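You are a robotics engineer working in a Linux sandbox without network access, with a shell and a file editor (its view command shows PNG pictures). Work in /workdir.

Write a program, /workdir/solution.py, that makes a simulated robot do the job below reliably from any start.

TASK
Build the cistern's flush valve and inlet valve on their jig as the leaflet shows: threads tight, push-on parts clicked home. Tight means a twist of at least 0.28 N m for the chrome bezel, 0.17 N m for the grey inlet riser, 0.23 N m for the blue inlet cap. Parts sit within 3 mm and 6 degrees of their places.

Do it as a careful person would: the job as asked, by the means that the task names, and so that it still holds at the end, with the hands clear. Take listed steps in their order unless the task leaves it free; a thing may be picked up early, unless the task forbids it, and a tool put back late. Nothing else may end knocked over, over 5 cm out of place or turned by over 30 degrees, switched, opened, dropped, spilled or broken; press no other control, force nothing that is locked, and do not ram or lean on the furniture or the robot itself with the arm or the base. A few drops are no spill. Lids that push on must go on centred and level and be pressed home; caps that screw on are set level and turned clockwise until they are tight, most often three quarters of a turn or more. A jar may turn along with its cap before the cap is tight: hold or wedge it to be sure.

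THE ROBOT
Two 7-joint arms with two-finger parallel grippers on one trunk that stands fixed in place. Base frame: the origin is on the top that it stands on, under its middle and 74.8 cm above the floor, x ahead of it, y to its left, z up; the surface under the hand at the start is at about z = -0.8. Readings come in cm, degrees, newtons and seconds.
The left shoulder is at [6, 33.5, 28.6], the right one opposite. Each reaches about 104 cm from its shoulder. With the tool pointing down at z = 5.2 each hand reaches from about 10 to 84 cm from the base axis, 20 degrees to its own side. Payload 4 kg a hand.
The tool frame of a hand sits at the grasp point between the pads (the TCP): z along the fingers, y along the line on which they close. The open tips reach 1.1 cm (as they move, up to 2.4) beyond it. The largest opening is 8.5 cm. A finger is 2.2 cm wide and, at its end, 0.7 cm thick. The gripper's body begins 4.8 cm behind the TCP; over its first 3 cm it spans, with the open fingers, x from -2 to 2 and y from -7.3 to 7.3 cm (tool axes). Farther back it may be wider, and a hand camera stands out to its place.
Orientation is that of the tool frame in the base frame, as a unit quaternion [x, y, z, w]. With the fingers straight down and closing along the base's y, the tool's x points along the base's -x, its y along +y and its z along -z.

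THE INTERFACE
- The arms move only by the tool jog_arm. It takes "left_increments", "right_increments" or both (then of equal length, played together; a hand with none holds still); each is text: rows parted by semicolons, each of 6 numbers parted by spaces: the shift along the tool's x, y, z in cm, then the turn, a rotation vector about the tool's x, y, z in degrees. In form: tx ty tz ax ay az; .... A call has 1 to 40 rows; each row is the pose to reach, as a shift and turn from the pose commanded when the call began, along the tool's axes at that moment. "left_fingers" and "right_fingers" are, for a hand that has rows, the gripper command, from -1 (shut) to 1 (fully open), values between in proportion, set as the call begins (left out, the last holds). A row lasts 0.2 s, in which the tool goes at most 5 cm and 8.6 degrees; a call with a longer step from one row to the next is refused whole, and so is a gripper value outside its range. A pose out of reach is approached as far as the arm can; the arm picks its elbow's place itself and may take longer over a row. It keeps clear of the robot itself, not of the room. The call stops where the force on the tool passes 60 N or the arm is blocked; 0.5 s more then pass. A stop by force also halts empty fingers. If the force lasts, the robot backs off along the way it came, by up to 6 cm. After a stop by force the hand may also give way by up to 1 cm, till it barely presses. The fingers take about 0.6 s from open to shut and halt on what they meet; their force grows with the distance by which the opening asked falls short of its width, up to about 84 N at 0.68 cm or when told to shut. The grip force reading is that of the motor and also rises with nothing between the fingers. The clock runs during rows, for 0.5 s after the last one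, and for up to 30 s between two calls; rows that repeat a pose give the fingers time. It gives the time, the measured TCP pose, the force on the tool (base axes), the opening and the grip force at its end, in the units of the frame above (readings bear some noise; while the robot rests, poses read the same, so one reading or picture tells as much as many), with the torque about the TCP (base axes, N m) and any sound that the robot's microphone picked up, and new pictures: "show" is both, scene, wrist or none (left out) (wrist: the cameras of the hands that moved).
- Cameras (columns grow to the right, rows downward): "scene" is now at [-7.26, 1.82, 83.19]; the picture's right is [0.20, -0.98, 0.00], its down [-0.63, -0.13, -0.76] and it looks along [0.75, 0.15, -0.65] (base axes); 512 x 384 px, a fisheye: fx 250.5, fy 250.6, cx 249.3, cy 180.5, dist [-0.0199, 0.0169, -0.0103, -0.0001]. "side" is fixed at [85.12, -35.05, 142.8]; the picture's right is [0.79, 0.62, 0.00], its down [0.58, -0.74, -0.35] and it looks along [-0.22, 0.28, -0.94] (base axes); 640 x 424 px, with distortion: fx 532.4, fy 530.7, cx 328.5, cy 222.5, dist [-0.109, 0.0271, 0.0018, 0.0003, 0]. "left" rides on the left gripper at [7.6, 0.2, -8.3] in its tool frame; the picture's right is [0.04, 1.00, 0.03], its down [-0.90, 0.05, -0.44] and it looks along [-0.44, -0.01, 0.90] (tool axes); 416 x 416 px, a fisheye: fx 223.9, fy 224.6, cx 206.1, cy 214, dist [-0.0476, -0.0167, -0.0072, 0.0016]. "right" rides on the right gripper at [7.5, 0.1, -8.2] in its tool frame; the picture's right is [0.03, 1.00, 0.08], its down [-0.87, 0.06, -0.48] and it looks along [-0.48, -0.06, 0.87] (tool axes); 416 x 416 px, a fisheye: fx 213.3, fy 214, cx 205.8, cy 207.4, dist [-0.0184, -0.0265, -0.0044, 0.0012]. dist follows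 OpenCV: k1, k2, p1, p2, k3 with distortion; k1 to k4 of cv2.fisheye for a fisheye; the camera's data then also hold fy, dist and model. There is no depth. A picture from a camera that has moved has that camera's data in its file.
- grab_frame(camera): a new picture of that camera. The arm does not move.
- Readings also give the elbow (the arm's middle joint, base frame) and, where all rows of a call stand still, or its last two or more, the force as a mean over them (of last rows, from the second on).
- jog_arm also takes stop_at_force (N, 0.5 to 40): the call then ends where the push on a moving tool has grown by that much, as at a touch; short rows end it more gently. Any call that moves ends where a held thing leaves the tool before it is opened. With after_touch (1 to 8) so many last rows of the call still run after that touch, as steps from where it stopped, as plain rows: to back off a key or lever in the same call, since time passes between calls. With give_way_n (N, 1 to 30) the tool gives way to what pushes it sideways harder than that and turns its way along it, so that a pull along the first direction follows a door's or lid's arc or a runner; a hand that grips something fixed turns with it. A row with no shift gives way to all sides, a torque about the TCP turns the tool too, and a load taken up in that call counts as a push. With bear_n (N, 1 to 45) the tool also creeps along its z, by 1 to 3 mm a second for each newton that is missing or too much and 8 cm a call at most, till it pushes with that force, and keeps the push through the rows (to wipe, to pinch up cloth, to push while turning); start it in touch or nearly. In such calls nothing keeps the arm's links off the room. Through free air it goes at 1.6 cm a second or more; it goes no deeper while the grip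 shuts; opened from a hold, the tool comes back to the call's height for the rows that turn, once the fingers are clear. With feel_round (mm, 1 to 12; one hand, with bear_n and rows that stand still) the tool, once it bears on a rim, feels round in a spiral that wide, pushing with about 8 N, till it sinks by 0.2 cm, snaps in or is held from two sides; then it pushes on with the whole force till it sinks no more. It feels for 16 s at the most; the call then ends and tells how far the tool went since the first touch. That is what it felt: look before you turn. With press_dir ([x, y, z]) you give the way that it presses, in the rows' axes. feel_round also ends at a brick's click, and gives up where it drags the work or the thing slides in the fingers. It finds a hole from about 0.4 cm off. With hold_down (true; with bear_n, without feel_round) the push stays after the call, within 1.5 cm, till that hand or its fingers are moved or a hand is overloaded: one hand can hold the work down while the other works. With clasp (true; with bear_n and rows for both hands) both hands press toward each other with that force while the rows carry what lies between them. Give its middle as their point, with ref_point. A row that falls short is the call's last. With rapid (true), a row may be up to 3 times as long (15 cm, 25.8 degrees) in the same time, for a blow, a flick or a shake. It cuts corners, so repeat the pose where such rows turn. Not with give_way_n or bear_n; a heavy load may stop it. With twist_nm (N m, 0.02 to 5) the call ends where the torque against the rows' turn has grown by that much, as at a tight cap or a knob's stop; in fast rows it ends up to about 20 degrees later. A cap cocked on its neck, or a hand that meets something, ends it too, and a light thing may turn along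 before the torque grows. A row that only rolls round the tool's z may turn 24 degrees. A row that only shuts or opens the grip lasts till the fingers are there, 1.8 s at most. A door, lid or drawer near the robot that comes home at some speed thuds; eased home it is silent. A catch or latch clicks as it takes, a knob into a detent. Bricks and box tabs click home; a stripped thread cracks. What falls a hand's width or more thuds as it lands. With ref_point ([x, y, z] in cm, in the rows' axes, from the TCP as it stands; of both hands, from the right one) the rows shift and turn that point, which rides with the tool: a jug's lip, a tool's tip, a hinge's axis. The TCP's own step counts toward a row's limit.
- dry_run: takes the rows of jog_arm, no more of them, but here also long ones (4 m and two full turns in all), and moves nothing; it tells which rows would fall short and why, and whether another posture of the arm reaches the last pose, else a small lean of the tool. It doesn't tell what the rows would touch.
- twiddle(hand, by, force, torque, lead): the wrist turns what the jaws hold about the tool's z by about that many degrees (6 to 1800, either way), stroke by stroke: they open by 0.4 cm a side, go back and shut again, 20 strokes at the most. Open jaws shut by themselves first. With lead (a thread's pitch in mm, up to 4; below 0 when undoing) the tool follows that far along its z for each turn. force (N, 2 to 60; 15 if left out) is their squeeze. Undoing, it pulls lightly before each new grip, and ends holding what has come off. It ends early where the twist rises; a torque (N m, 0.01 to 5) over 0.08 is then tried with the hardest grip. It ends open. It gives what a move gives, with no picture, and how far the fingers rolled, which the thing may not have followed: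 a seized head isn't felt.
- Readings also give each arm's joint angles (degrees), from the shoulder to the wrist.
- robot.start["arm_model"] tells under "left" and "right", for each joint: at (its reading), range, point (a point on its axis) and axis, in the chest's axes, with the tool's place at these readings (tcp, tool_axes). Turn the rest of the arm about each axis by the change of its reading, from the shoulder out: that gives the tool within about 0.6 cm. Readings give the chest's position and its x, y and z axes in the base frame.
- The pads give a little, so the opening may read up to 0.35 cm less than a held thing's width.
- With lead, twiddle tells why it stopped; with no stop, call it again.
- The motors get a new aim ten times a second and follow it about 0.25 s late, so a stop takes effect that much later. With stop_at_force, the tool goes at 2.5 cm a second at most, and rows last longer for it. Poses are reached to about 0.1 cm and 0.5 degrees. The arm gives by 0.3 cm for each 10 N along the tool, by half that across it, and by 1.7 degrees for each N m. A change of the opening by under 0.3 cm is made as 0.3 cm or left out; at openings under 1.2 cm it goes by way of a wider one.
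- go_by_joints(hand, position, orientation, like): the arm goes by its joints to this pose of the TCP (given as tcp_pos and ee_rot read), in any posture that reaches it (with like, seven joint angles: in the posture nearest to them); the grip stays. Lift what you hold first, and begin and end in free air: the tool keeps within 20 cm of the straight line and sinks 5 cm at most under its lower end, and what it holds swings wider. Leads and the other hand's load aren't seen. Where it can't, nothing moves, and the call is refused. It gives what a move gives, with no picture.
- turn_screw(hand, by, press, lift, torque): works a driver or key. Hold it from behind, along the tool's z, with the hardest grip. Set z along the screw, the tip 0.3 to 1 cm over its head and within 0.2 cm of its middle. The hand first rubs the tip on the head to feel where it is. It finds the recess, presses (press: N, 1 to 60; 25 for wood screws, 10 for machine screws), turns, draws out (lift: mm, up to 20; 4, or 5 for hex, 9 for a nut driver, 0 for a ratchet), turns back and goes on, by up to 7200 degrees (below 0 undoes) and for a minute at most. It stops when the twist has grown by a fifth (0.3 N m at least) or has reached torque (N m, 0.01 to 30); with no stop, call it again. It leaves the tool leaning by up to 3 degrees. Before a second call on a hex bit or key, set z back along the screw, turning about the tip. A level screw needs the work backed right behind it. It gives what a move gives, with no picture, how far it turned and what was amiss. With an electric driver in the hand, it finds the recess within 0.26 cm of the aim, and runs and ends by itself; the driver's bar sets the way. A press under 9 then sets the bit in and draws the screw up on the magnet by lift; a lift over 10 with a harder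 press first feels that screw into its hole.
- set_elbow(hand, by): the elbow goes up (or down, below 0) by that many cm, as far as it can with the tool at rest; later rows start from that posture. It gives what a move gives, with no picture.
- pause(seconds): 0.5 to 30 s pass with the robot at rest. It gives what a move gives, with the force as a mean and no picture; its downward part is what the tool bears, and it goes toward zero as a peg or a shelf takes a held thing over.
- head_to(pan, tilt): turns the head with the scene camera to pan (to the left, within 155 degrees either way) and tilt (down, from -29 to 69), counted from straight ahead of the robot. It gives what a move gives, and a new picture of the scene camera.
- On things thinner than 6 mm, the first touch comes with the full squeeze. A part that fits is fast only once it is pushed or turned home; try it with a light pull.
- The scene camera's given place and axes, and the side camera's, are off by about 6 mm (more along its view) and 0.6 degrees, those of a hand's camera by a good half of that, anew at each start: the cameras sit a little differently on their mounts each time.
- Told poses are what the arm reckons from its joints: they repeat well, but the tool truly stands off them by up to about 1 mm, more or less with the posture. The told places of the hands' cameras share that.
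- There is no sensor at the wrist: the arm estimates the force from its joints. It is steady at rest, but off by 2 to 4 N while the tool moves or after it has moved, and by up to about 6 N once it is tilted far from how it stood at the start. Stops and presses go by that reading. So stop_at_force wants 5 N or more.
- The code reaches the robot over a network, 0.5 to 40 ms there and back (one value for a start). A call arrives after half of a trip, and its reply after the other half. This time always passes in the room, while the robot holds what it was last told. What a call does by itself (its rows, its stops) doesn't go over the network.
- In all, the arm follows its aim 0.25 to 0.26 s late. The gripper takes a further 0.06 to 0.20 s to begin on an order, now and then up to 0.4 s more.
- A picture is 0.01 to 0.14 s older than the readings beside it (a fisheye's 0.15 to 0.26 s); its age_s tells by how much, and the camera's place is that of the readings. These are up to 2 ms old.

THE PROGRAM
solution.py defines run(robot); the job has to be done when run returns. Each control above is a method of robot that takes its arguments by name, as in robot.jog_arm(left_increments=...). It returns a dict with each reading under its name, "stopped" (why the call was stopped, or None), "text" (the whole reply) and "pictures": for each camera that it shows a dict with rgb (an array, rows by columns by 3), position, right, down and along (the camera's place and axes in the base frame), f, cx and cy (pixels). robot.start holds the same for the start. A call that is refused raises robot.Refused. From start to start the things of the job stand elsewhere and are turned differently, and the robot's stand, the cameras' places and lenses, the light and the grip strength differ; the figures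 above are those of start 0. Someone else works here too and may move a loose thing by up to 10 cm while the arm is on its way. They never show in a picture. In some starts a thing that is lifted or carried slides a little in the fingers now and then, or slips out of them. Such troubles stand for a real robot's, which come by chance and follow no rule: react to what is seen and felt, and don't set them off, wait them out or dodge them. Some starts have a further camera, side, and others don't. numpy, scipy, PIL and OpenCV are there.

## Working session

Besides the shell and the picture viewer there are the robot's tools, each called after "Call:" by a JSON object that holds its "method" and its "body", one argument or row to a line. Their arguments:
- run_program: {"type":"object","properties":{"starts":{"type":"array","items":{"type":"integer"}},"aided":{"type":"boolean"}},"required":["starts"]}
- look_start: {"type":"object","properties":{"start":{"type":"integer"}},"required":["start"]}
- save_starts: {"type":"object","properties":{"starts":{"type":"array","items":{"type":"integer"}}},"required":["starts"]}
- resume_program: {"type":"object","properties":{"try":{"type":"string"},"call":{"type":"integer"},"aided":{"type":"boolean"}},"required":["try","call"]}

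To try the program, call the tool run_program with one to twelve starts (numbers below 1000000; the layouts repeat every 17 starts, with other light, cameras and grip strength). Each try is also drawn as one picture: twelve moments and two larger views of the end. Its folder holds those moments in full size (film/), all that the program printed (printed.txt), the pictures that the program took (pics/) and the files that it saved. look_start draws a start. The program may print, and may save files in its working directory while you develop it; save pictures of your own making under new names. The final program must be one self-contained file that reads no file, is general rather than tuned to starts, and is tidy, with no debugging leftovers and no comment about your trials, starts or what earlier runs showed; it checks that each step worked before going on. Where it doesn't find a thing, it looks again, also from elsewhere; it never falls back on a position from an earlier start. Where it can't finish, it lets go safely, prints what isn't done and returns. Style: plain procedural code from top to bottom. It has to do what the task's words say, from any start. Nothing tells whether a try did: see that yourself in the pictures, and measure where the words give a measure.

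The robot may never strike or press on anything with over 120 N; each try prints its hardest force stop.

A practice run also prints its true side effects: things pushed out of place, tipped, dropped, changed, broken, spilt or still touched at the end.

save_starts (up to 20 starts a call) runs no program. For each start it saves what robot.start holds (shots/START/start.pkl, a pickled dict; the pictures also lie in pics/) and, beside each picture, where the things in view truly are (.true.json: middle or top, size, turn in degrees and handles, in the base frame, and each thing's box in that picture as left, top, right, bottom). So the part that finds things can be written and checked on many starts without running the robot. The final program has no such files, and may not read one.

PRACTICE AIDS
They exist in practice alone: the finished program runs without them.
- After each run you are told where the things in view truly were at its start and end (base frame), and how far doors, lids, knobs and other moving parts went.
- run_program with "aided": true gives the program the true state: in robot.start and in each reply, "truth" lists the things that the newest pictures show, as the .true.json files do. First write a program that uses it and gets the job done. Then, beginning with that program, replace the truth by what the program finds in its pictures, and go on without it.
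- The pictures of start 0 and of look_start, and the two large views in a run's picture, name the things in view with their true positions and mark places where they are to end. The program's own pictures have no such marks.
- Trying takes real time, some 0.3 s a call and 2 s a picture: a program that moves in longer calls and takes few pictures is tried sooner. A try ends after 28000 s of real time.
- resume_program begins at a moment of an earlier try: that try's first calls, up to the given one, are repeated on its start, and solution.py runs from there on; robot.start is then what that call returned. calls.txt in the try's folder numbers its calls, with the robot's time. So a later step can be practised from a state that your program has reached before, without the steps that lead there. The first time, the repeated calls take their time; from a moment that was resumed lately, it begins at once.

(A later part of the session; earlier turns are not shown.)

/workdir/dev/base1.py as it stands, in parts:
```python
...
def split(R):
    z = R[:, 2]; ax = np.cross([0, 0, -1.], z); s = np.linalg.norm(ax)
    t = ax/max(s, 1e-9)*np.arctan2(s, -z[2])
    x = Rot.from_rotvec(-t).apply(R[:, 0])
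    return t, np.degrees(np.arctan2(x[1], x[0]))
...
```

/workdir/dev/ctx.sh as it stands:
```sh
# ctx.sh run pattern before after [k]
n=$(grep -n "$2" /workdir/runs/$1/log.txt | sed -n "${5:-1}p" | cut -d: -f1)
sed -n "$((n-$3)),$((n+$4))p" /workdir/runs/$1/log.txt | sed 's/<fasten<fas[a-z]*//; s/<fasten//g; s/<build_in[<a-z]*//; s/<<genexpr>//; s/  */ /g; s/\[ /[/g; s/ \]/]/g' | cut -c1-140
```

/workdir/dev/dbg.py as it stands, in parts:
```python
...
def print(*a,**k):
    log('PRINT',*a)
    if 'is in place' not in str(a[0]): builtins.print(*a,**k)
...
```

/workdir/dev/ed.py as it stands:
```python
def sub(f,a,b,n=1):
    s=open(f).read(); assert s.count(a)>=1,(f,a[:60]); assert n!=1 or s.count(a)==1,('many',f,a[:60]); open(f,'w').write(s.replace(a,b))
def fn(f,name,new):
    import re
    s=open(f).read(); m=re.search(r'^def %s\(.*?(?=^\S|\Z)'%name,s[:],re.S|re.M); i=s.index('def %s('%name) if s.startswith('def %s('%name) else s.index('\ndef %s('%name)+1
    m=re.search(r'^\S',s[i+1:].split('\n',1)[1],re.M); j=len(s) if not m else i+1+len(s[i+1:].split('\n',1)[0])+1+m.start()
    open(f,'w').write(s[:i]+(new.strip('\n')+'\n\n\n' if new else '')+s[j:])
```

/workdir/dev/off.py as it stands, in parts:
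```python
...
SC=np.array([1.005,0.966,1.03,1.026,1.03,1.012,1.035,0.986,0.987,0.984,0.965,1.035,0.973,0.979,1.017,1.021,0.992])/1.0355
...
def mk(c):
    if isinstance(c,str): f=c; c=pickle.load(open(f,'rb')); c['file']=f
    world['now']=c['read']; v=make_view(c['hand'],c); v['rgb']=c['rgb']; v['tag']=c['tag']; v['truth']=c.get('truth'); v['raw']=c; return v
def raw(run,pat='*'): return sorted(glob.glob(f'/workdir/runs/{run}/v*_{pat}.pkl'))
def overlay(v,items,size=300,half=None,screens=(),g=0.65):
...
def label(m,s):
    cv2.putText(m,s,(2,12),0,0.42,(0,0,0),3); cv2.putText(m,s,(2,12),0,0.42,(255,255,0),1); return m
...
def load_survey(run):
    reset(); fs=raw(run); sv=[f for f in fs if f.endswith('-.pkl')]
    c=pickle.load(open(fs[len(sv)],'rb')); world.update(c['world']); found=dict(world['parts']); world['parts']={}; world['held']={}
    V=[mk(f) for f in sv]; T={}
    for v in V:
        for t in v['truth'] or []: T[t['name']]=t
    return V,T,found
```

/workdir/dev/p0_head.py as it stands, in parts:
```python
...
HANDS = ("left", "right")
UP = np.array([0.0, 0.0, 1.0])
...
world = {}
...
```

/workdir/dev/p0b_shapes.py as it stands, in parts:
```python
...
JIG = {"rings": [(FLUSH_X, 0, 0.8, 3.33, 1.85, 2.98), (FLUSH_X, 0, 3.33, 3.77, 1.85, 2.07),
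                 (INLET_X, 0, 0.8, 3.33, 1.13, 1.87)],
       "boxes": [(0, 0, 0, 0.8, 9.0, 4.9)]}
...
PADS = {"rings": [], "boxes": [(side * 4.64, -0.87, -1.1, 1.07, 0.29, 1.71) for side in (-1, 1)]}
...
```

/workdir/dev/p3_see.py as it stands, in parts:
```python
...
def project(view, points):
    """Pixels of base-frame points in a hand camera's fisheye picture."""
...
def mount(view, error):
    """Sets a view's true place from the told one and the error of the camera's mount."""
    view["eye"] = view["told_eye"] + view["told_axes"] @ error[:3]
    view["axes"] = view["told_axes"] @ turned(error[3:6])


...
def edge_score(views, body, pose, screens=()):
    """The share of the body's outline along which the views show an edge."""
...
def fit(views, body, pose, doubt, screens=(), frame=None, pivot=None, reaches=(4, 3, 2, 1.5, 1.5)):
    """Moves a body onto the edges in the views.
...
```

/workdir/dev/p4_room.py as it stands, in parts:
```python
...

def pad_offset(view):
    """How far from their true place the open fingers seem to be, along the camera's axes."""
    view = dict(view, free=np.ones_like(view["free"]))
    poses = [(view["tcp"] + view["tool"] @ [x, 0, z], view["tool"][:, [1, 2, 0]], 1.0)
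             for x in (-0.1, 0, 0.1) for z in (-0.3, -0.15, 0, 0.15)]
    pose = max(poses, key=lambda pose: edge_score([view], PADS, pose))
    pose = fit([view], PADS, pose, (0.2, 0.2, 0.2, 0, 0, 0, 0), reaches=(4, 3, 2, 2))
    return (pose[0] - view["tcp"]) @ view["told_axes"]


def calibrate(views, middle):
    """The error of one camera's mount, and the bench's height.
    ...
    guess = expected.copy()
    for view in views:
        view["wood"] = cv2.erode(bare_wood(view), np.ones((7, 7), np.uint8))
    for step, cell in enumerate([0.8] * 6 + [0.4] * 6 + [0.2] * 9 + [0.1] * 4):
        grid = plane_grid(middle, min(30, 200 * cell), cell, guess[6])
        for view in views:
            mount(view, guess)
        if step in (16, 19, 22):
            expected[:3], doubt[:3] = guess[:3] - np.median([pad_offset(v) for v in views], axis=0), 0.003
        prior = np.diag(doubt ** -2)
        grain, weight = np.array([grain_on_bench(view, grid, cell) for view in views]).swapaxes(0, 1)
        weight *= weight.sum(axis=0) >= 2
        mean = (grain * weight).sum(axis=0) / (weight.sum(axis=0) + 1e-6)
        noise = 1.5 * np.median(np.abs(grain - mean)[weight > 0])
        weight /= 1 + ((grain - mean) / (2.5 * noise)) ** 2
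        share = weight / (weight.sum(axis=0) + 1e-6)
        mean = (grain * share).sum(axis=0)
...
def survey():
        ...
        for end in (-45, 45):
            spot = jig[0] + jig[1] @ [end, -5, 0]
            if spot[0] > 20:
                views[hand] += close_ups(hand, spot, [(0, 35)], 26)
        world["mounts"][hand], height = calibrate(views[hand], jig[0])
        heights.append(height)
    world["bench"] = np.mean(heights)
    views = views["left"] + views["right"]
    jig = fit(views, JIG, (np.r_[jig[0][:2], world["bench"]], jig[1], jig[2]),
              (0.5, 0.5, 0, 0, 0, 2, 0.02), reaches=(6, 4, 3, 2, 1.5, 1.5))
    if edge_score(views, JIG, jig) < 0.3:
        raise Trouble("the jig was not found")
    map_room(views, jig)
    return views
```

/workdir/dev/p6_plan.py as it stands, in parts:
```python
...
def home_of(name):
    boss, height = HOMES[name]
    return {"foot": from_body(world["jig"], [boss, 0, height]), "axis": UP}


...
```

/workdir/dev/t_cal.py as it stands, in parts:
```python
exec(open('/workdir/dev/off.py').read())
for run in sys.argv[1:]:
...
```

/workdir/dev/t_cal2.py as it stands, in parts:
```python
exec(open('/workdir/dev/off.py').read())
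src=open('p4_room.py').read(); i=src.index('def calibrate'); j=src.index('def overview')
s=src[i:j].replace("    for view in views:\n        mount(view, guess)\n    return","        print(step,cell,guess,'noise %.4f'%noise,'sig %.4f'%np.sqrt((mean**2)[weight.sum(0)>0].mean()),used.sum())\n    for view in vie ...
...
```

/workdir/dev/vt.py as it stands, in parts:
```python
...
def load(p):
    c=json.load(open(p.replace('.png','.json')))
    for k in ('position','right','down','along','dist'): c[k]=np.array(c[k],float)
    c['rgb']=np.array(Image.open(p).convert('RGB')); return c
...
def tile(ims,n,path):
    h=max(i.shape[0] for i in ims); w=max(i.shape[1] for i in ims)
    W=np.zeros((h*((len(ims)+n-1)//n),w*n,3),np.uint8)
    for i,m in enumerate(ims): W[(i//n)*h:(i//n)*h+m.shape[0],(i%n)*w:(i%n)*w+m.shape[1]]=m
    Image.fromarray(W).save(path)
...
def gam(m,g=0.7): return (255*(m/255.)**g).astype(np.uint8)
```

View /tmp/t.png

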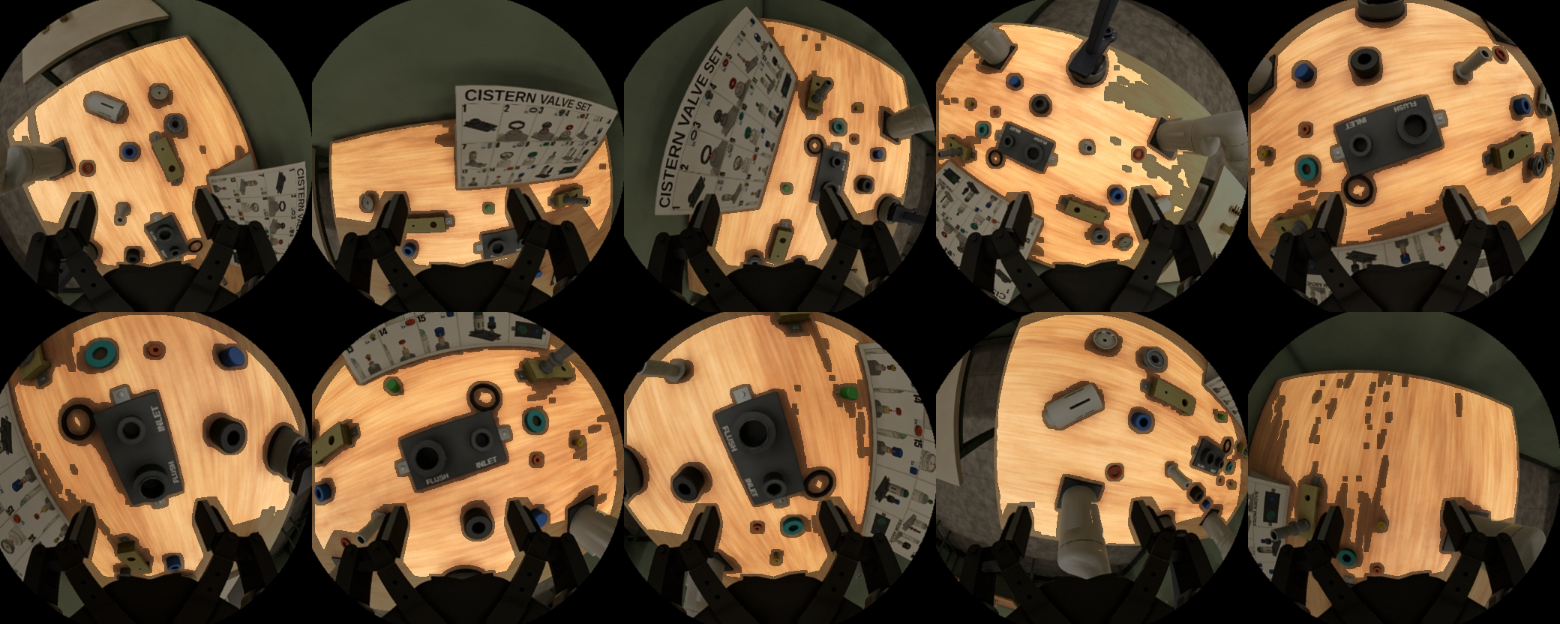

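```bash
cd /workdir/dev; export OMP_NUM_THREADS=1 OPENBLAS_NUM_THREADS=1; cat > t_cal3.py <<'E'
exec(open('/workdir/dev/off.py').read())
V,T,found=load_survey(sys.argv[1]); ims=[]
for h in HANDS:
    vs=[v for v in V if v['hand']==h]
    print(h,vs[0]['focal'],vs[0]['centre'],vs[0]['dist'],(vs[0]['told_eye']-vs[0]['tcp'])@vs[0]['tool'],[v['width'] for v in vs])
    for k in (7,9):
        v=dict(vs[k],free=np.ones_like(vs[k]['free']))
        pose=(v['tcp'],v['tool'][:,[1,2,0]],1.0)
        ims.append(label(overlay(v,[(PADS,pose)],size=760,g=0.45)[200:560],h+' %.2f'%edge_score([v],PADS,pose)))
    for dz in np.arange(-1,0.7,0.1):
        sc=[]
        for dx in (-0.2,-0.1,0,0.1,0.2):
            for dy in (-0.3,-0.2,-0.1,0,0.1,0.2,0.3):
                ws=[dict(v,free=np.ones_like(v['free'])) for v in vs[5:]]
                for w in ws: mount(w,world['mounts'][h]+[dx,dy,dz,0,0,0])
                sc.append((np.mean([edge_score([w],PADS,(w['tcp'],w['tool'][:,[1,2,0]],1.0)) for w in ws]),dx,dy))
        print('  dz %.1f'%dz,np.round(max(sc),2))
tile(ims,2,'/tmp/t.png')
E
python3 t_cal3.py 040_start1004
```

```text
left [205.9 206.5] [196.  211.9] [-0.02 -0.01 -0.01  0.  ] [ 8.29 -0.06 -8.07] [8.52, 8.52, 8.52, 8.52, 8.52, 8.52, 8.52, 8.52, 8.52, 8.52]
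  dz -1.0 [0.41 0.   0.3 ]
  dz -0.9 [0.42 0.   0.3 ]
  dz -0.8 [0.44 0.   0.1 ]
  dz -0.7 [0.49 0.   0.2 ]
  dz -0.6 [0.53 0.   0.2 ]
  dz -0.5 [0.51 0.   0.2 ]
  dz -0.4 [0.45 0.   0.2 ]
  dz -0.3 [0.38 0.   0.1 ]
  dz -0.2 [0.39 0.2  0.3 ]
  dz -0.1 [0.35 0.2  0.3 ]
  dz -0.0 [ 0.36 -0.1  -0.1 ]
  dz 0.1 [ 0.34 -0.1  -0.1 ]
  dz 0.2 [0.31 0.2  0.3 ]
  dz 0.3 [0.32 0.1  0.1 ]
  dz 0.4 [0.31 0.2  0.2 ]
  dz 0.5 [0.32 0.2  0.2 ]
  dz 0.6 [0.29 0.2  0.1 ]
right [207.8 208.5] [206.3 200.1] [-0.03 -0.   -0.01  0.  ] [ 8.01  0.56 -8.45] [8.52, 8.52, 8.52, 8.52, 8.52, 8.52, 8.52, 8.52, 8.52, 8.52]
  dz -1.0 [0.3 0.2 0.1]
  dz -0.9 [ 0.32  0.1  -0.2 ]
  dz -0.8 [0.34 0.   0.3 ]
  dz -0.7 [0.36 0.   0.3 ]
  dz -0.6 [0.39 0.   0.3 ]
  dz -0.5 [0.45 0.   0.2 ]
  dz -0.4 [0.46 0.   0.2 ]
  dz -0.3 [0.45 0.   0.2 ]
  dz -0.2 [0.45 0.   0.1 ]
  dz -0.1 [0.54 0.   0.  ]
  dz -0.0 [0.58 0.   0.  ]
  dz 0.1 [0.53 0.   0.  ]
  dz 0.2 [0.47 0.   0.  ]
  dz 0.3 [ 0.41  0.   -0.1 ]
  dz 0.4 [ 0.4 -0.2  0.2]
  dz 0.5 [ 0.39  0.   -0.2 ]
  dz 0.6 [ 0.4  0.  -0.2]
```

View /tmp/t.png

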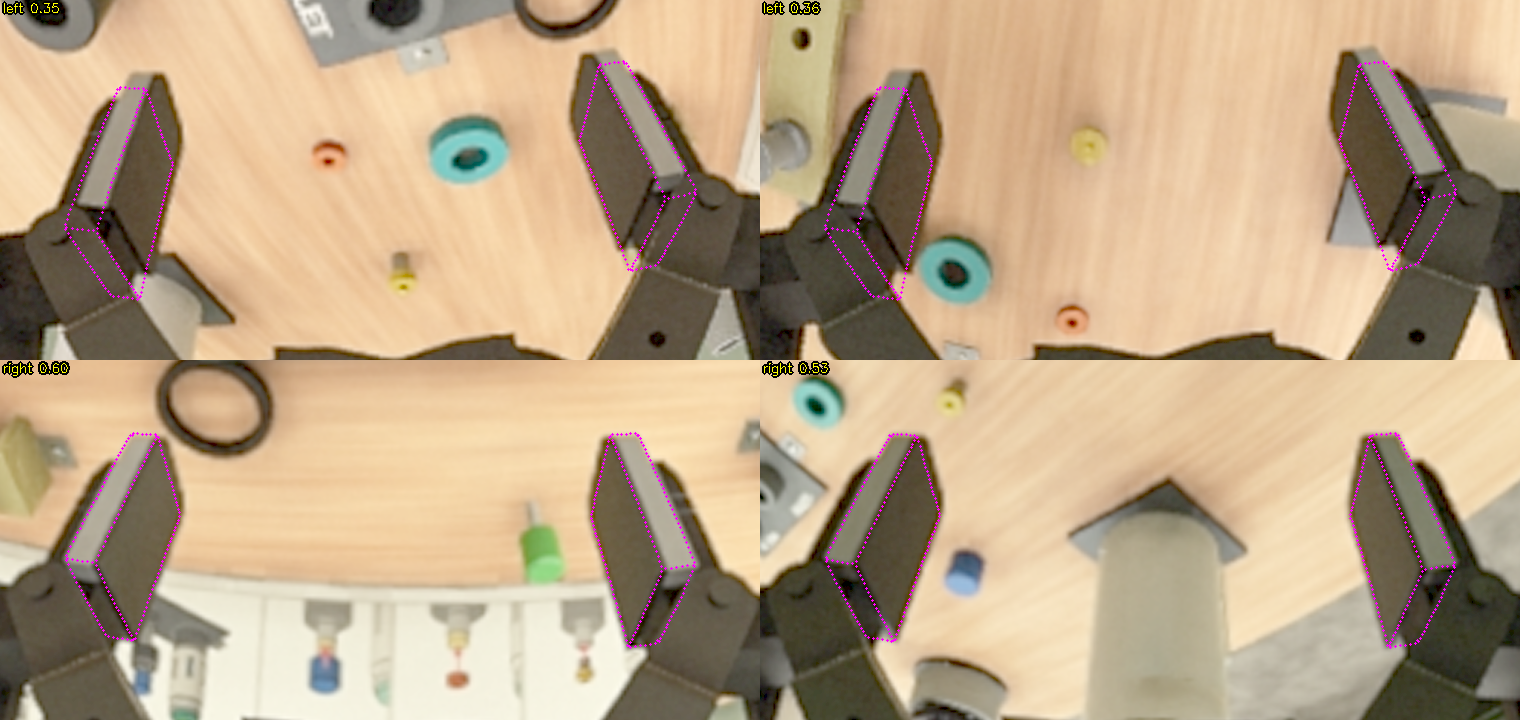

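```bash
cd /workdir/dev; export OMP_NUM_THREADS=1 OPENBLAS_NUM_THREADS=1; python3 - <<'E'
from ed import *
fn('p4_room.py','pad_offset','''
def pad_offset(views):
    """How far from their true place one camera's views show the open fingers, along the camera's axes."""
    def pads_in(view, offset):
        return view["tcp"] + view["tool"] @ offset, view["tool"][:, [1, 2, 0]], 1.0

    views = [dict(view, free=np.ones_like(view["free"])) for view in views]
    rough = max(itertools.product((-0.1, 0, 0.1), [0], np.arange(-1.2, 1.25, 0.12)),
                key=lambda offset: sum(edge_score([view], PADS, pads_in(view, offset)) for view in views))
    fitted = [fit([view], PADS, pads_in(view, rough), (0.2, 0.2, 0.2, 0, 0, 0, 0), reaches=(4, 3, 2, 2))
              for view in views]
    return np.median([(pose[0] - view["tcp"]) @ view["told_axes"] for view, pose in zip(views, fitted)], axis=0)
''')
sub('p4_room.py','np.median([pad_offset(v) for v in views], axis=0)','pad_offset(views)')
E
cat > t_cal.py <<'E'
exec(open('/workdir/dev/off.py').read())
for run in sys.argv[1:]:
    V,T,found=load_survey(run); b=world['bench']; H=[]; out=''
    for h in HANDS:
        vs=[v for v in V if v['hand']==h]; old=world['mounts'][h]
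        world['bench']=-0.4; t=time.time(); m,z=calibrate(vs,world['jig'][0]); H.append(z)
        ws=[dict(v,free=np.ones_like(v['free'])) for v in vs]
        out+=' | %s dm %.2f z %.2f pad %.2f %.2f %.0fs'%(h[0],np.abs(m-old)[:3].max(),z,np.abs(pad_offset(vs)).max(),np.mean([edge_score([w],PADS,(w['tcp'],w['tool'][:,[1,2,0]],1.0)) for w in ws]),time.time()-t)
    print(run,'bench %.2f'%b,out)
    j=world['jig']; j=(np.r_[j[0][:2],np.mean(H)],j[1],j[2]); out='    true %.3f was %.3f %.2f'%(SC[int(run.split('start')[1])%17],j[2],edge_score(V,JIG,j))
    for k in range(2):
        n=fit(V,JIG,j,(0.5,0.5,0,0,0,2,0.02),reaches=(6,4,3,2,1.5,1.5)); out+='  -> %s %.3f %.2f'%((n[0]-j[0])[:2],n[2],edge_score(V,JIG,n)); j=n
    print(out,flush=True)
E
(python3 t_cal.py 040_start100[3-8] 2>&1 || true) >/dev/null; cd ../runs; R=$(ls -d 040_*); cd ../dev; set -- $R; python3 t_cal.py ${@:1:6} > /tmp/a.txt & python3 t_cal.py ${@:7:6} > /tmp/b.txt; wait; cat /tmp/a.txt /tmp/b.txt
```

```text
040_start1003 bench -0.90  | l dm 0.00 z -0.86 pad 0.05 0.59 8s | r dm 0.00 z -0.94 pad 0.04 0.54 8s
    true 0.971 was 0.968 0.70  -> [ 0. -0.] 0.968 0.70  -> [-0.  0.] 0.968 0.70
040_start1004 bench -1.17  | l dm 0.57 z -0.97 pad 0.02 0.53 8s | r dm 0.00 z -0.79 pad 0.06 0.58 9s
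    true 0.933 was 0.939 0.69  -> [-0.01 -0.08] 0.939 0.70  -> [-0. -0.] 0.939 0.70
040_start1005 bench -0.57  | l dm 0.00 z -0.63 pad 0.04 0.55 7s | r dm 0.00 z -0.52 pad 0.03 0.60 7s
    true 0.995 was 0.992 0.66  -> [0. 0.] 0.992 0.66  -> [0. 0.] 0.992 0.66
040_start1006 bench -0.44  | l dm 0.01 z -0.45 pad 0.02 0.51 9s | r dm 0.00 z -0.42 pad 0.02 0.56 8s
    true 0.991 was 0.981 0.53  -> [-0.22 -0.04] 0.988 0.69  -> [-0.  0.] 0.988 0.69
040_start1007 bench -0.35  | l dm 0.10 z -0.47 pad 0.06 0.53 7s | r dm 0.00 z -0.32 pad 0.06 0.56 7s
    true 0.995 was 0.996 0.67  -> [-0.01  0.  ] 0.996 0.67  -> [-0.  0.] 0.996 0.67
040_start1008 bench -0.57  | l dm 0.00 z -0.54 pad 0.03 0.52 7s | r dm 0.06 z -0.68 pad 0.02 0.53 8s
    true 0.977 was 0.977 0.69  -> [0.01 0.  ] 0.978 0.69  -> [0. 0.] 0.978 0.69
040_start1009 bench -0.33  | l dm 0.03 z -0.36 pad 0.06 0.55 8s | r dm 0.01 z -0.31 pad 0.02 0.57 8s
    true 1.000 was 1.000 0.69  -> [-0.  0.] 1.000 0.69  -> [ 0. -0.] 1.000 0.69
040_start1010 bench -0.35  | l dm 0.00 z -0.36 pad 0.02 0.55 7s | r dm 0.00 z -0.33 pad 0.02 0.55 8s
    true 0.952 was 0.955 0.73  -> [-0. -0.] 0.955 0.73  -> [-0. -0.] 0.955 0.73
040_start1011 bench -0.51  | l dm 0.00 z -0.50 pad 0.03 0.53 8s | r dm 0.00 z -0.51 pad 0.03 0.57 7s
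    true 0.953 was 0.956 0.73  -> [-0. -0.] 0.955 0.73  -> [0. 0.] 0.955 0.73
040_start1012 bench -0.58  | l dm 0.00 z -0.58 pad 0.03 0.52 8s | r dm 0.00 z -0.59 pad 0.02 0.50 8s
    true 0.950 was 0.952 0.67  -> [-0. -0.] 0.952 0.66  -> [-0.  0.] 0.952 0.67
040_start1013 bench -0.26  | l dm 0.00 z -0.27 pad 0.02 0.54 7s | r dm 0.00 z -0.26 pad 0.02 0.57 8s
    true 0.932 was 0.933 0.72  -> [0. 0.] 0.933 0.72  -> [-0.  0.] 0.933 0.73
040_start1014 bench -0.13  | l dm 0.00 z -0.21 pad 0.01 0.55 8s | r dm 0.02 z -0.05 pad 0.03 0.54 8s
    true 1.000 was 1.001 0.67  -> [-0. -0.] 1.001 0.67  -> [ 0. -0.] 1.001 0.67
```

```bash
cd /workdir/dev; export OMP_NUM_THREADS=1 OPENBLAS_NUM_THREADS=1; python3 - <<'E'
from ed import *
fn('p4_room.py','pad_offset','''
def pad_offset(views):
    """How far from their true place one camera's views show the open fingers, along the camera's axes."""
    def pads_in(view, offset):
        return view["tcp"] + view["tool"] @ offset, view["tool"][:, [1, 2, 0]], 1.0

    views = [dict(view, free=np.ones_like(view["free"])) for view in views]
    best = max(itertools.product((-0.1, 0, 0.1), [0], np.arange(-1.2, 1.25, 0.12)),
               key=lambda offset: sum(edge_score([view], PADS, pads_in(view, offset)) for view in views))
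    for _ in range(3):
        poses = [fit([view], PADS, pads_in(view, best), (0.2, 0.2, 0.2, 0, 0, 0, 0), reaches=(3, 2, 2)) for view in views]
        best = np.median([(pose[0] - view["tcp"]) @ view["tool"] for view, pose in zip(views, poses)], axis=0)
    return views[0]["tool"] @ best @ views[0]["told_axes"]
''')
sub('p4_room.py','''    jig = fit(views, JIG, (np.r_[jig[0][:2], world["bench"]], jig[1], jig[2]),
              (0.5, 0.5, 0, 0, 0, 2, 0.02), reaches=(6, 4, 3, 2, 1.5, 1.5))
''','''    jig = (np.r_[jig[0][:2], world["bench"]], jig[1], jig[2])
    for _ in range(4):
        jig = fit(views, JIG, jig, (0.5, 0.5, 0, 0, 0, 2, 0.02), reaches=(6, 4, 3, 2, 1.5, 1.5))
''')
E
cd ../runs; R=$(ls -d 040_*); cd ../dev; set -- $R; python3 t_cal.py ${@:1:6} > /tmp/a.txt & python3 t_cal.py ${@:7:6} > /tmp/b.txt; wait; cat /tmp/a.txt /tmp/b.txt | grep bench; ls ../runs/040_start1007/v0[2-4]* | xargs -n1 basename | tr '\n' ' '; sh ctx.sh 040_start1007 "sight seal" 0 75
```

```text
040_start1003 bench -0.90  | l dm 0.00 z -0.85 pad 0.05 0.59 8s | r dm 0.00 z -0.94 pad 0.04 0.53 8s
040_start1004 bench -1.17  | l dm 0.57 z -0.97 pad 0.02 0.53 9s | r dm 0.01 z -0.80 pad 0.06 0.57 8s
040_start1005 bench -0.57  | l dm 0.04 z -0.64 pad 0.03 0.51 8s | r dm 0.01 z -0.52 pad 0.04 0.60 7s
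040_start1006 bench -0.44  | l dm 0.01 z -0.45 pad 0.02 0.51 9s | r dm 0.01 z -0.41 pad 0.02 0.57 9s
040_start1007 bench -0.35  | l dm 0.11 z -0.47 pad 0.05 0.52 8s | r dm 0.05 z -0.35 pad 0.01 0.51 8s
040_start1008 bench -0.57  | l dm 0.01 z -0.55 pad 0.03 0.51 8s | r dm 0.08 z -0.70 pad 0.03 0.51 8s
040_start1009 bench -0.33  | l dm 0.08 z -0.45 pad 0.11 0.51 9s | r dm 0.01 z -0.32 pad 0.03 0.57 9s
040_start1010 bench -0.35  | l dm 0.01 z -0.37 pad 0.02 0.54 8s | r dm 0.00 z -0.34 pad 0.03 0.55 8s
040_start1011 bench -0.51  | l dm 0.01 z -0.51 pad 0.02 0.53 8s | r dm 0.05 z -0.54 pad 0.01 0.50 7s
040_start1012 bench -0.58  | l dm 0.02 z -0.60 pad 0.03 0.51 8s | r dm 0.00 z -0.59 pad 0.02 0.50 9s
040_start1013 bench -0.26  | l dm 0.01 z -0.26 pad 0.02 0.54 8s | r dm 0.01 z -0.26 pad 0.02 0.57 8s
040_start1014 bench -0.13  | l dm 0.01 z -0.22 pad 0.05 0.54 9s | r dm 0.02 z -0.07 pad 0.03 0.54 9s
v020_putin-gasket.pkl v021_settlegasket-gasket.pkl v022_putin-gasket.pkl v023_pick-seat.pkl v024_pick-seat.pkl v025_putin-seat.pkl v026_putin-seat.pkl v027_goover-seat.pkl v028_pick-seal.pkl v029_pick-seal.pkl v030_putin-seal.pkl v031_putin-seal.pkl v032_pick-tube.pkl v033_pick-tube.pkl v034_putin-tube.pkl v035_setdown-tube.pkl v036_closeups-tube.pkl v037_closeups-tube.pkl v038_closeups-tube.pkl v039_pick-tube.pkl v040_pick-tube.pkl v041_putin-tube.pkl v042_setdown-tube.pkl v043_closeups-tube.pkl v044_closeups-tube.pkl v045_closeups-tube.pkl v046_pick-tube.pkl v047_pick-tube.pkl v048_putin-tube.pkl v049_setdown-tube.pkl  sight seal [-0.26 0.09 0.01] [0. 0. 1.] score 0.91
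 glide<pick t334 r [55.72 -18.79 3.64] F [-1.4 0. 0.5] Tz0.04 w 5.75 0.0 e[-2 -1 1] 
 glide<lower<pick t335 r [55.72 -18.79 1.91] F [-0.1 -0.9 1.1] Tz0.16 w 5.75 0.1 e[-2 -1 -3] 
 creep<pick t336 r [55.72 -18.78 1.84] F [-0.3 -0.8 1.4] Tz0.13 w 5.75 0.0 e[-2 0 5] 
 creep<pick t337 r [55.75 -18.79 1.63] F [-1. -1.1 2.7] Tz0.01 w 5.75 0.0 e[1 -1 -1] 
 creep<pick t337 r [55.74 -18.79 1.62] F [-1.2 -1.1 3.9] Tz0.00 w 5.75 0.5 e[0 -1 13] 
 glide<pick t338 r [55.75 -18.78 1.96] F [-0.6 -1. -0.1] Tz-0.08 w 5.75 0.2 e[1 0 -1] 
 set_fingers<pick t339 r [55.76 -18.77 1.98] F [-0.5 -1.1 1.] Tz-0.10 w 3.68 0.0 e[2 1 1] 
 wait<look<pick t340 r [55.76 -18.77 1.98] F [-0.4 -1.1 1.1] Tz-0.10 w 3.68 0.1 e[2 1 1] 
 load seal [-0.04 -0.01 2.31] moved [-0.02 -0.01 -0.01] [0.11 0. 0.] score 0.78
 pick t341 r [55.71 -18.81 5.72] F [0.2 -0.6 -1.7] Tz-0.23 w 3.68 0.1 e[-3 -3 5] 
 go_joints<route<travel<put t343 r [55.64 -18.79 12.08] d[8.34 -6.53 4.99] F [-1.3 0.2 -1.6] Tz-0.17 w 3.68 0.0 e[-6 3 8] 
 go_joints<route<travel<put t348 r [47.33 -12.22 11.98] d[0.04 -0.03 4.89] F [0.1 -0.9 -0.5] Tz-0.10 w 3.68 0.1 e[3 -3 -2] 
 go_joints<route<travel<put t349 r [47.34 -12.19 9.63] d[0.05 0. 2.54] F [-1.9 -0.9 1.2] Tz0.10 w 3.68 0.1 e[4 0 -2] 
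 wait<look<put_in t350 r [47.34 -12.19 9.66] d[0.05 0. 2.57] F [-1.8 -0.9 1.2] Tz0.11 w 3.68 0.0 e[4 0 1] 
 load seal [0.11 -0.06 2.31] moved [0.15 -0.05 0.] [0.01 -0. 0.] score 0.39
 home seal [-0.03 -0.03 0.] score 0.63
 glide<insert<put_in t351 r [47.28 -12.37 8.01] d[-0.02 -0.02 0.92] F [-1.1 0.6 1.6] Tz0.01 w 3.68 0.1 e[0 1 -5] 
 glide<insert<put_in t352 r [47.28 -12.38 8.02] d[-0.01 -0.03 0.93] F [-1.1 0.6 1.7] Tz0.01 w 3.68 0.0 e[2 5 -4] 
 creep<insert t352 r [47.27 -12.36 7.91] d[-0.02 -0.01 0.82] F [-1.2 0.2 1.6] Tz-0.05 w 3.68 0.0 e[1 7 0] 
 creep<insert t353 r [47.26 -12.37 7.79] d[-0.03 -0.02 0.7] F [-1.3 0.3 1.8] Tz-0.02 w 3.68 0.0 e[0 6 3] 
 creep<insert t354 r [47.31 -12.41 7.65] d[0.01 -0.06 0.56] F [-1.7 1.3 2.9] Tz0.04 w 3.68 0.5 e[5 2 4] 
 creep<insert t355 r [47.33 -12.41 7.63] d[0.03 -0.06 0.54] F [-2.6 0.7 5.5] Tz0.04 w 3.72 0.8 e[7 2 17] 
 back_off<put_in t355 r [47.32 -12.41 7.64] d[0.02 -0.06 0.55] F [-2. 0.8 2.1] Tz0.06 w 3.68 0.3 e[6 2 1] 
 set_fingers<release<put_in t356 r [47.31 -12.41 7.63] F [-1.9 0.1 0.8] Tz0.04 w 5.8 0.1 e[-1 0 -1] 
 release<put_in t358 r [47.28 -12.47 12.13] F [-1.3 -0.7 -1.7] Tz-0.17 w 5.8 0.0 e[-4 -6 -1] 
 set_fingers<put_in<build_i t359 r [47.27 -12.47 12.13] F [-1.3 -0.7 -1.8] Tz-0.15 w 8.48 0.0 e[-5 -6 -1] 
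 wait<look<put_in t360 r [47.28 -12.47 12.13] F [-1.3 -0.6 -1.8] Tz-0.14 w 8.48 0.1 e[-4 -6 -1] 
 at_home seal [-0.04 0.14 0.01] [0.17 0.8 56.99] score 0.44
 back_off<draw_back<put_in t361 r [47.28 -12.47 12.13] F [-1.2 -0.7 -1.9] Tz-0.14 w 8.48 0.1 e[-4 -6 0] 
DONE seal [] t361
PRINT The seal is in place.
 set_fingers<pick t363 r [47.28 -12.47 12.12] F [-1.3 -0.7 -1.8] Tz-0.15 w 3.72 0.0 e[0 0 -1] 
 go_joints<route<travel<pic t364 r [47.23 -12.39 18.03] F [-0.1 -1.6 -1.2] Tz-0.15 w 3.72 0.1 e[3 2 3] 
 go_joints<route<travel<pic t368 r [47.74 -24.44 17.98] F [-1.2 1.2 -0.4] Tz-0.20 w 3.72 0.0 e[-5 -2 -2] 
 go_joints<route<travel<pic t368 r [47.84 -24.42 15.56] F [-1.3 -1.2 0.2] Tz0.23 w 3.72 0.2 e[5 0 -2] 
 wait<look<pick t370 r [47.83 -24.41 15.56] F [-1.2 -1.2 0.5] Tz0.21 w 3.72 0.0 e[4 1 -2] 
 sight tube [-0.11 -0.02 0.] [0. 0. 1.] score 0.76
 glide<pick t371 r [47.71 -24.5 13.56] F [-1.9 -0.1 0.8] Tz0.02 w 3.72 0.0 e[3 -5 -3] 
 glide<lower<pick t373 r [47.71 -24.46 8.03] F [-1. -0.6 1.7] Tz0.07 w 3.72 0.2 e[3 -1 -6] 
 set_fingers<pick t375 r [47.7 -24.47 8.04] F [-0.9 -0.6 1.8] Tz0.05 w 1.92 29.6 e[2 -2 -5] 
 wait<look<pick t376 r [47.7 -24.47 8.04] F [-1. -0.7 1.8] Tz0.07 w 1.92 30.4 e[2 -2 -5] 
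 load tube [0.03 0. 8.36] moved [0.04 0. -0.] [-0.06 0.01 0.] score 0.58
 pick t377 r [47.65 -24.47 15.61] F [0.2 -0.9 -2.4] Tz-0.16 w 1.92 30.1 e[-3 -2 2] 
 go_joints<route<travel<put t379 r [47.27 -12.22 15.77] d[-0.01 0.06 3.48] F [-1.8 -2.8 -0.5] Tz0.05 w 1.92 29.6 e[1 3 -6] 
 wait<look<put_in t380 r [47.26 -12.25 15.82] d[-0.01 0.02 3.53] F [-1.8 -2.6 -0.7] Tz-0.03 w 1.92 29.5 e[0 0 -1] 
 load tube [0.04 -0.02 8.36] moved [0.01 -0.02 -0.] [0. 0.01 -0.] score 0.60
 home tube [-0.1 -0.02 0.] score 0.54
 glide<insert<put_in t381 r [47.2 -12.3 14.22] d[-0.08 -0.01 1.93] F [-1.3 -1.1 1.9] Tz0.02 w 1.92 29.7 e[3 -1 -1] 
 glide<insert<put_in t382 r [47.2 -12.3 14.23] d[-0.08 -0.01 1.94] F [-1.3 -1.1 1.9] Tz0.02 w 1.92 29.6 e[7 2 0] 
 creep<insert t382 r [47.14 -12.31 14.12] d[-0.14 -0.02 1.83] F [-0.5 -1.1 1.3] Tz-0.02 w 1.92 30.1 e[1 1 4] 
 creep<insert t383 r [47.14 -12.31 13.95] d[-0.12 -0.03 1.66] F [-0.5 -1.1 2.8] Tz-0.02 w 1.92 30.2 e[1 1 2] 
 creep<insert t384 r [47.18 -12.32 13.89] d[-0.08 -0.03 1.6] F [-0.6 -1. 3.1] Tz-0.08 w 1.92 29.9 e[5 0 11] 
 creep<insert t385 r [47.14 -12.32 13.84] d[-0.12 -0.03 1.55] F [-0.4 -1.1 4.4] Tz-0.06 w 1.92 29.8 e[1 0 21] 
 back_off<insert<put_in t385 r [47.07 -12.33 14.06] d[-0.19 -0.04 1.77] F [-0.3 -0.6 0.2] Tz-0.17 w 1.92 30.0 e[-6 -1 -3] 
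 glide<insert<put_in t386 r [47.11 -12.32 14.1] d[-0.17 -0.03 1.81] F [-0.3 -0.9 -0.2] Tz-0.17 w 1.92 29.9 e[9 6 4] 
 creep<insert t387 r [47.11 -12.32 14.01] d[-0.15 -0.03 1.72] F [-0.2 -0.6 1.1] Tz-0.02 w 1.92 29.7 e[9 6 10] 
 creep<insert t388 r [47.13 -12.34 13.91] d[-0.13 -0.05 1.62] F [-0.5 -0.8 3.] Tz0.01 w 1.92 29.7 e[11 4 15] 
 back_off<insert<put_in t388 r [47.07 -12.34 14.21] d[-0.21 -0.05 1.92] F [-0.2 -1.2 -0.6] Tz-0.21 w 1.92 30.1 e[5 4 5] 
 glide<insert<put_in t389 r [47.23 -12.26 14.21] d[-0.05 0.03 1.92] F [-0.3 -1.4 -0.1] Tz-0.23 w 1.92 30.0 e[0 0 0] 
 creep<insert t390 r [47.23 -12.25 14.08] d[-0.05 0.04 1.79] F [-0.4 -1.2 -0.2] Tz-0.17 w 1.92 29.9 e[0 1 2] 
 creep<insert t390 r [47.24 -12.25 13.94] d[-0.02 0.04 1.65] F [-0.5 -0.9 1.6] Tz-0.04 w 1.92 30.2 e[1 1 3] 
 creep<insert t391 r [47.29 -12.26 13.87] d[0.03 0.03 1.58] F [-0.9 -1.3 2.9] Tz0.01 w 1.92 30.4 e[6 0 11] 
 creep<insert t392 r [47.33 -12.28 13.81] d[0.07 0.01 1.52] F [-0.7 -1.6 4.3] Tz0.11 w 1.92 30.0 e[10 -2 20] 
 back_off<insert<put_in t392 r [47.17 -12.27 14.02] d[-0.09 0.02 1.73] F [-0.3 -1. 0.2] Tz0.00 w 1.92 29.8 e[-6 -1 -4] 
 glide<insert<put_in t393 r [47.13 -12.48 14.] d[-0.15 -0.19 1.71] F [-0.3 0. -0.1] Tz0.06 w 1.92 30.1 e[0 -4 -2] 
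 creep<insert t394 r [47.19 -12.47 13.96] d[-0.09 -0.18 1.67] F [-0.5 -0.3 0.8] Tz-0.04 w 1.92 30.2 e[6 -3 9] 
 creep<insert t395 r [47.24 -12.49 13.85] d[-0.02 -0.2 1.56] F [-0.4 -0.7 2.7] Tz-0.03 w 1.92 29.1 e[11 -5 13] 
 creep<insert t395 r [47.29 -12.48 13.78] d[0.03 -0.19 1.49] F [-0.5 -0.7 3.4] Tz0.03 w 1.92 30.1 e[16 -4 21] 
 back_off<insert<put_in t396 r [47.15 -12.48 14.07] d[-0.11 -0.19 1.78] F [0.3 -0.9 -1.3] Tz-0.16 w 1.92 30.1 e[2 -4 4] 
 glide<insert<put_in t397 r [47.06 -12.25 14.04] d[-0.2 0.04 1.75] F [-0.4 -1.3 -1.1] Tz-0.12 w 1.92 29.6 e[4 1 -3] 
 creep<insert t398 r [47.08 -12.25 13.97] d[-0.18 0.04 1.68] F [-0.3 -0.7 0.3] Tz-0.08 w 1.92 30.1 e[6 1 5] 
 creep<insert t398 r [47.12 -12.27 13.91] d[-0.14 0.02 1.62] F [-0.8 -0.9 2.1] Tz-0.02 w 1.92 29.5 e[10 -1 14] 
 back_off<insert<put_in t399 r [47.06 -12.27 14.11] d[-0.22 0.02 1.82] F [-0.5 -0.7 -1.7] Tz0.02 w 1.92 29.9 e[4 -1 -5] 
 glide<insert<put_in t400 r [47.25 -12.33 14.15] d[-0.03 -0.04 1.86] F [-0.8 -0.4 -1.] Tz-0.06 w 1.92 30.0 e[2 5 4] 
 creep<insert t400 r [47.25 -12.37 14.02] d[-0.03 -0.08 1.73] F [-0.3 -0.4 0.5] Tz0.03 w 1.92 30.2 e[2 1 6] 
```

```bash
cd /workdir/dev; export OMP_NUM_THREADS=1 OPENBLAS_NUM_THREADS=1; grep -n "for _ in range" p4_room.py; cat > zv.py <<'E'
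# zv.py run name idx...: views zoomed on the part's home
exec(open('/workdir/dev/off.py').read())
F=raw(sys.argv[1]); ims=[]
for k in map(int,sys.argv[3:]):
    c=pickle.load(open(F[k],'rb')); world.update(c['world']); v=mk(c); p=home_of(sys.argv[2])['foot']+0.5*UP
    u=project(v,p[None])[0]; half=5*v['focal'][0]/np.linalg.norm(p-v['eye']); s=190/half
    m=gam(cv2.warpAffine(v['rgb'],np.array([[s,0,190-s*u[0]],[0,s,190-s*u[1]]]),(380,380),flags=cv2.INTER_CUBIC),0.6).copy(); ims.append(label(m,os.path.basename(F[k])))
tile(ims,4,'/tmp/t.png')
E
python3 zv.py 040_start1007 seal 30 31 34 41 48 55 62 69
```

```text
141:    for _ in range(3):
237:    for _ in range(4):
```

View /tmp/t.png

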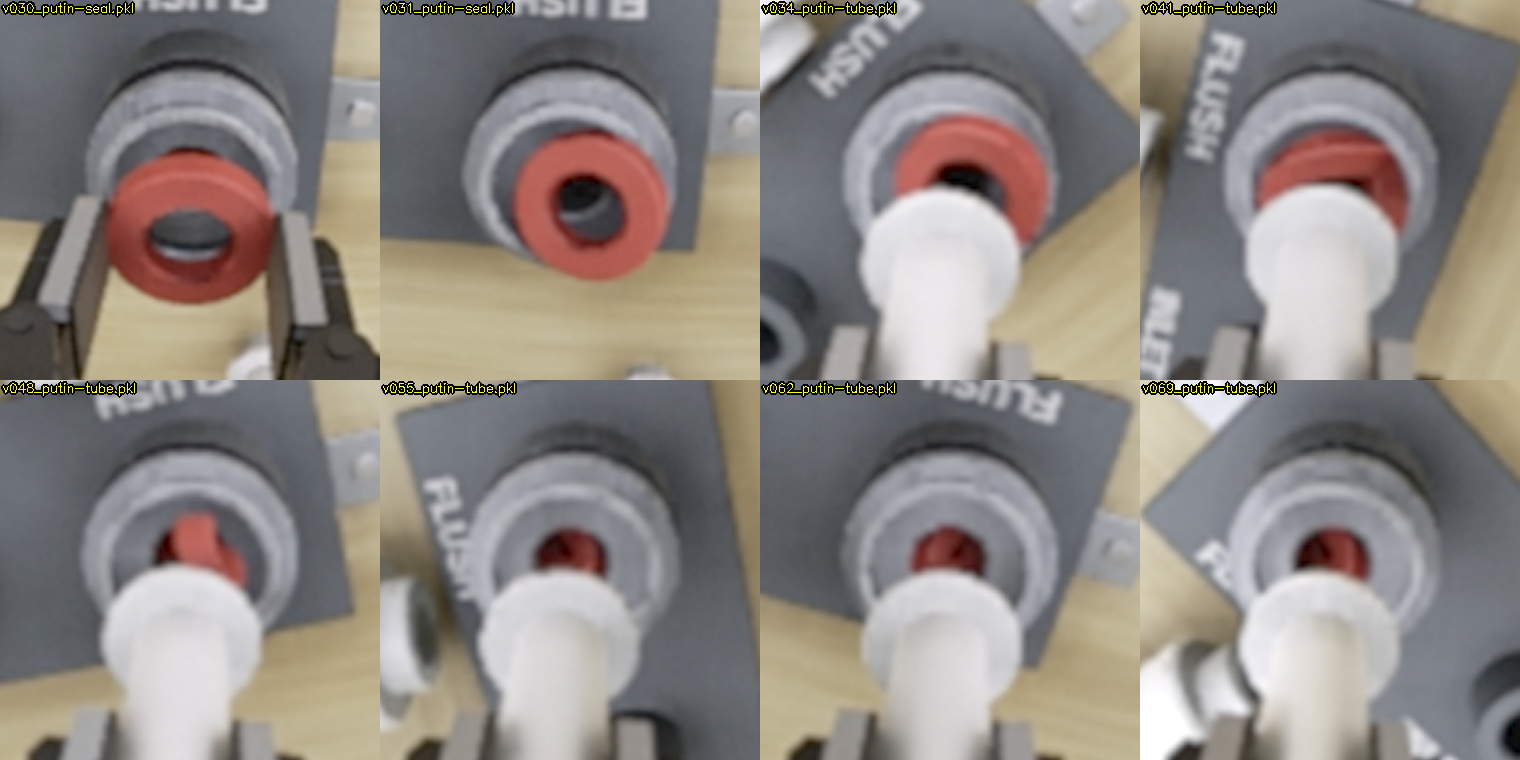

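```bash
cd /workdir/runs; for n in gasket seat seal tube float tower bezel ring button riser cup filter diaphragm cap; do echo -n "$n: "; grep -h "at_home $n \[" 03[2-9]_*/log.txt 040_*/log.txt | sed 's/.*score //' | sort -n | tr '\n' ' ' | sed 's/0\././g' | cut -c1-330; echo; done; grep -n "at_home seal" 03[2-9]_*/log.txt 040_*/log.txt | awk '{ if ($NF=="NO" || $NF<0.7) print }' | cut -c1-120
```

```text
gasket: .36 .48 .49 .49 .51 .55 .57 .58 .58 .59 .60 .61 .63 .63 .63 .64 .64 .65 .65 .65 .65 .65 .66 .66 .66 .66 .66 .66 .67 .67 .67 .67 .68 .68 .68 .69 .70 .70 .70 .70 .71 .71 .71 .71 .71 .72 .72 .73 .73 .73 

seat: .63 .65 .66 .66 .67 .67 .67 .68 .70 .70 .71 .71 .71 .72 .72 .72 .72 .72 .72 .72 .73 .73 .76 .76 .77 .77 .78 .78 .78 .79 .79 .80 .80 .80 

seal: .37 .44 .57 .65 .69 .71 .71 .73 .74 .74 .75 .75 .76 .76 .76 .76 .77 .77 .77 .78 .79 .79 .79 .79 .80 .80 .80 .81 .81 .82 .82 .82 .82 .85 

tube: .42 .64 .68 .69 .69 .69 .70 .70 .71 .71 .71 .71 .72 .73 .74 .74 .74 .74 .74 .75 .76 .76 .76 .76 .76 .76 .76 .77 .77 .78 .78 .79 .80 

float: .39 .54 .55 .56 .58 .60 .60 .61 .61 .62 .62 .62 .62 .63 .63 .63 .64 .64 .64 .65 .65 .65 .65 .66 .67 .67 .67 .67 .68 .68 .69 .69 .71 

tower: .50 .52 .53 .54 .55 .55 .57 .59 .59 .60 .61 .62 .62 .63 .63 .64 .64 .64 .65 .65 .65 .65 .65 .66 .66 .67 .68 .68 .69 .69 .70 .70 

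bezel: .51 .52 .53 .54 .56 .56 .56 .57 .57 .58 .59 .59 .59 .59 .59 .59 .60 .61 .61 .61 .61 .61 .61 .61 .61 .62 .62 .62 .62 .62 .62 .63 .63 .63 .64 .64 .64 .64 .65 .65 .65 .65 .66 .66 .66 .66 .67 .67 .67 .68 .68 .69 .72 .74 

ring: .66 .66 .68 .68 .68 .69 .69 .70 .71 .72 .73 .73 .74 .74 .75 .75 .76 .76 .77 .78 .78 .79 .79 .80 .80 .81 .81 .82 .83 .83 .84 .84 

button: .46 .49 .52 .53 .54 .55 .55 .55 .56 .56 .56 .57 .57 .57 .57 .57 .58 .58 .59 .59 .60 .60 .60 .60 .61 .62 .63 .63 .64 .64 .65 

riser: .35 .43 .47 .51 .51 .51 .52 .52 .52 .52 .53 .53 .54 .54 .54 .55 .55 .56 .56 .56 .56 .57 .57 .57 .57 .57 .57 .57 .57 .57 .57 .58 .58 .58 .59 .59 .59 .59 .60 .60 .60 .60 .61 .61 .62 .63 .63 .63 .63 .66 .66 

cup: .30 .56 .58 .59 .59 .60 .61 .62 .62 .62 .63 .63 .63 .63 .64 .64 .65 .65 .65 .65 .65 .66 .66 .67 .68 .69 .69 .70 .70 .70 

filter: .47 .50 .50 .53 .54 .56 .57 .57 .58 .58 .58 .59 .59 .59 .60 .60 .60 .60 .60 .60 .60 .61 .61 .61 .62 .63 .64 .65 .65 

diaphragm: .50 .53 .54 .55 .55 .55 .56 .58 .59 .60 .60 .60 .60 .61 .61 .61 .62 .62 .63 .63 .63 .63 .64 .65 .67 .68 .69 

cap: .63 .64 .67 .68 .68 .69 .70 .70 .71 .71 .71 .71 .71 .72 .72 .73 .73 .73 .74 .74 .74 .75 .75 .75 .75 .75 .75 .75 .76 .76 .76 .76 .76 .76 .76 .76 .77 .77 .77 .77 .78 .78 .78 .78 .79 

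032_start179/log.txt:220: at_home seal [-0.02  0.05  0.04] [ 0.77  0.4  56.99] score 0.69
032_start185/log.txt:315: at_home seal [ 0.01 -0.01  0.03] [ 0.24  0.01 57.  ] score 0.65
033_start188/log.txt:248: at_home seal [-0.04  0.12  0.  ] [ 0.06  0.74 57.  ] score 0.37
033_start199/log.txt:312: at_home seal NO
040_start1003/log.txt:208: at_home seal [-0.06 -0.06  0.03] [ 0.02 -0.29 57.  ] score 0.57
040_start1007/log.txt:211: at_home seal [-0.04  0.14  0.01] [ 0.17  0.8  56.99] score 0.44
040_start1008/log.txt:220: at_home seal NO
```

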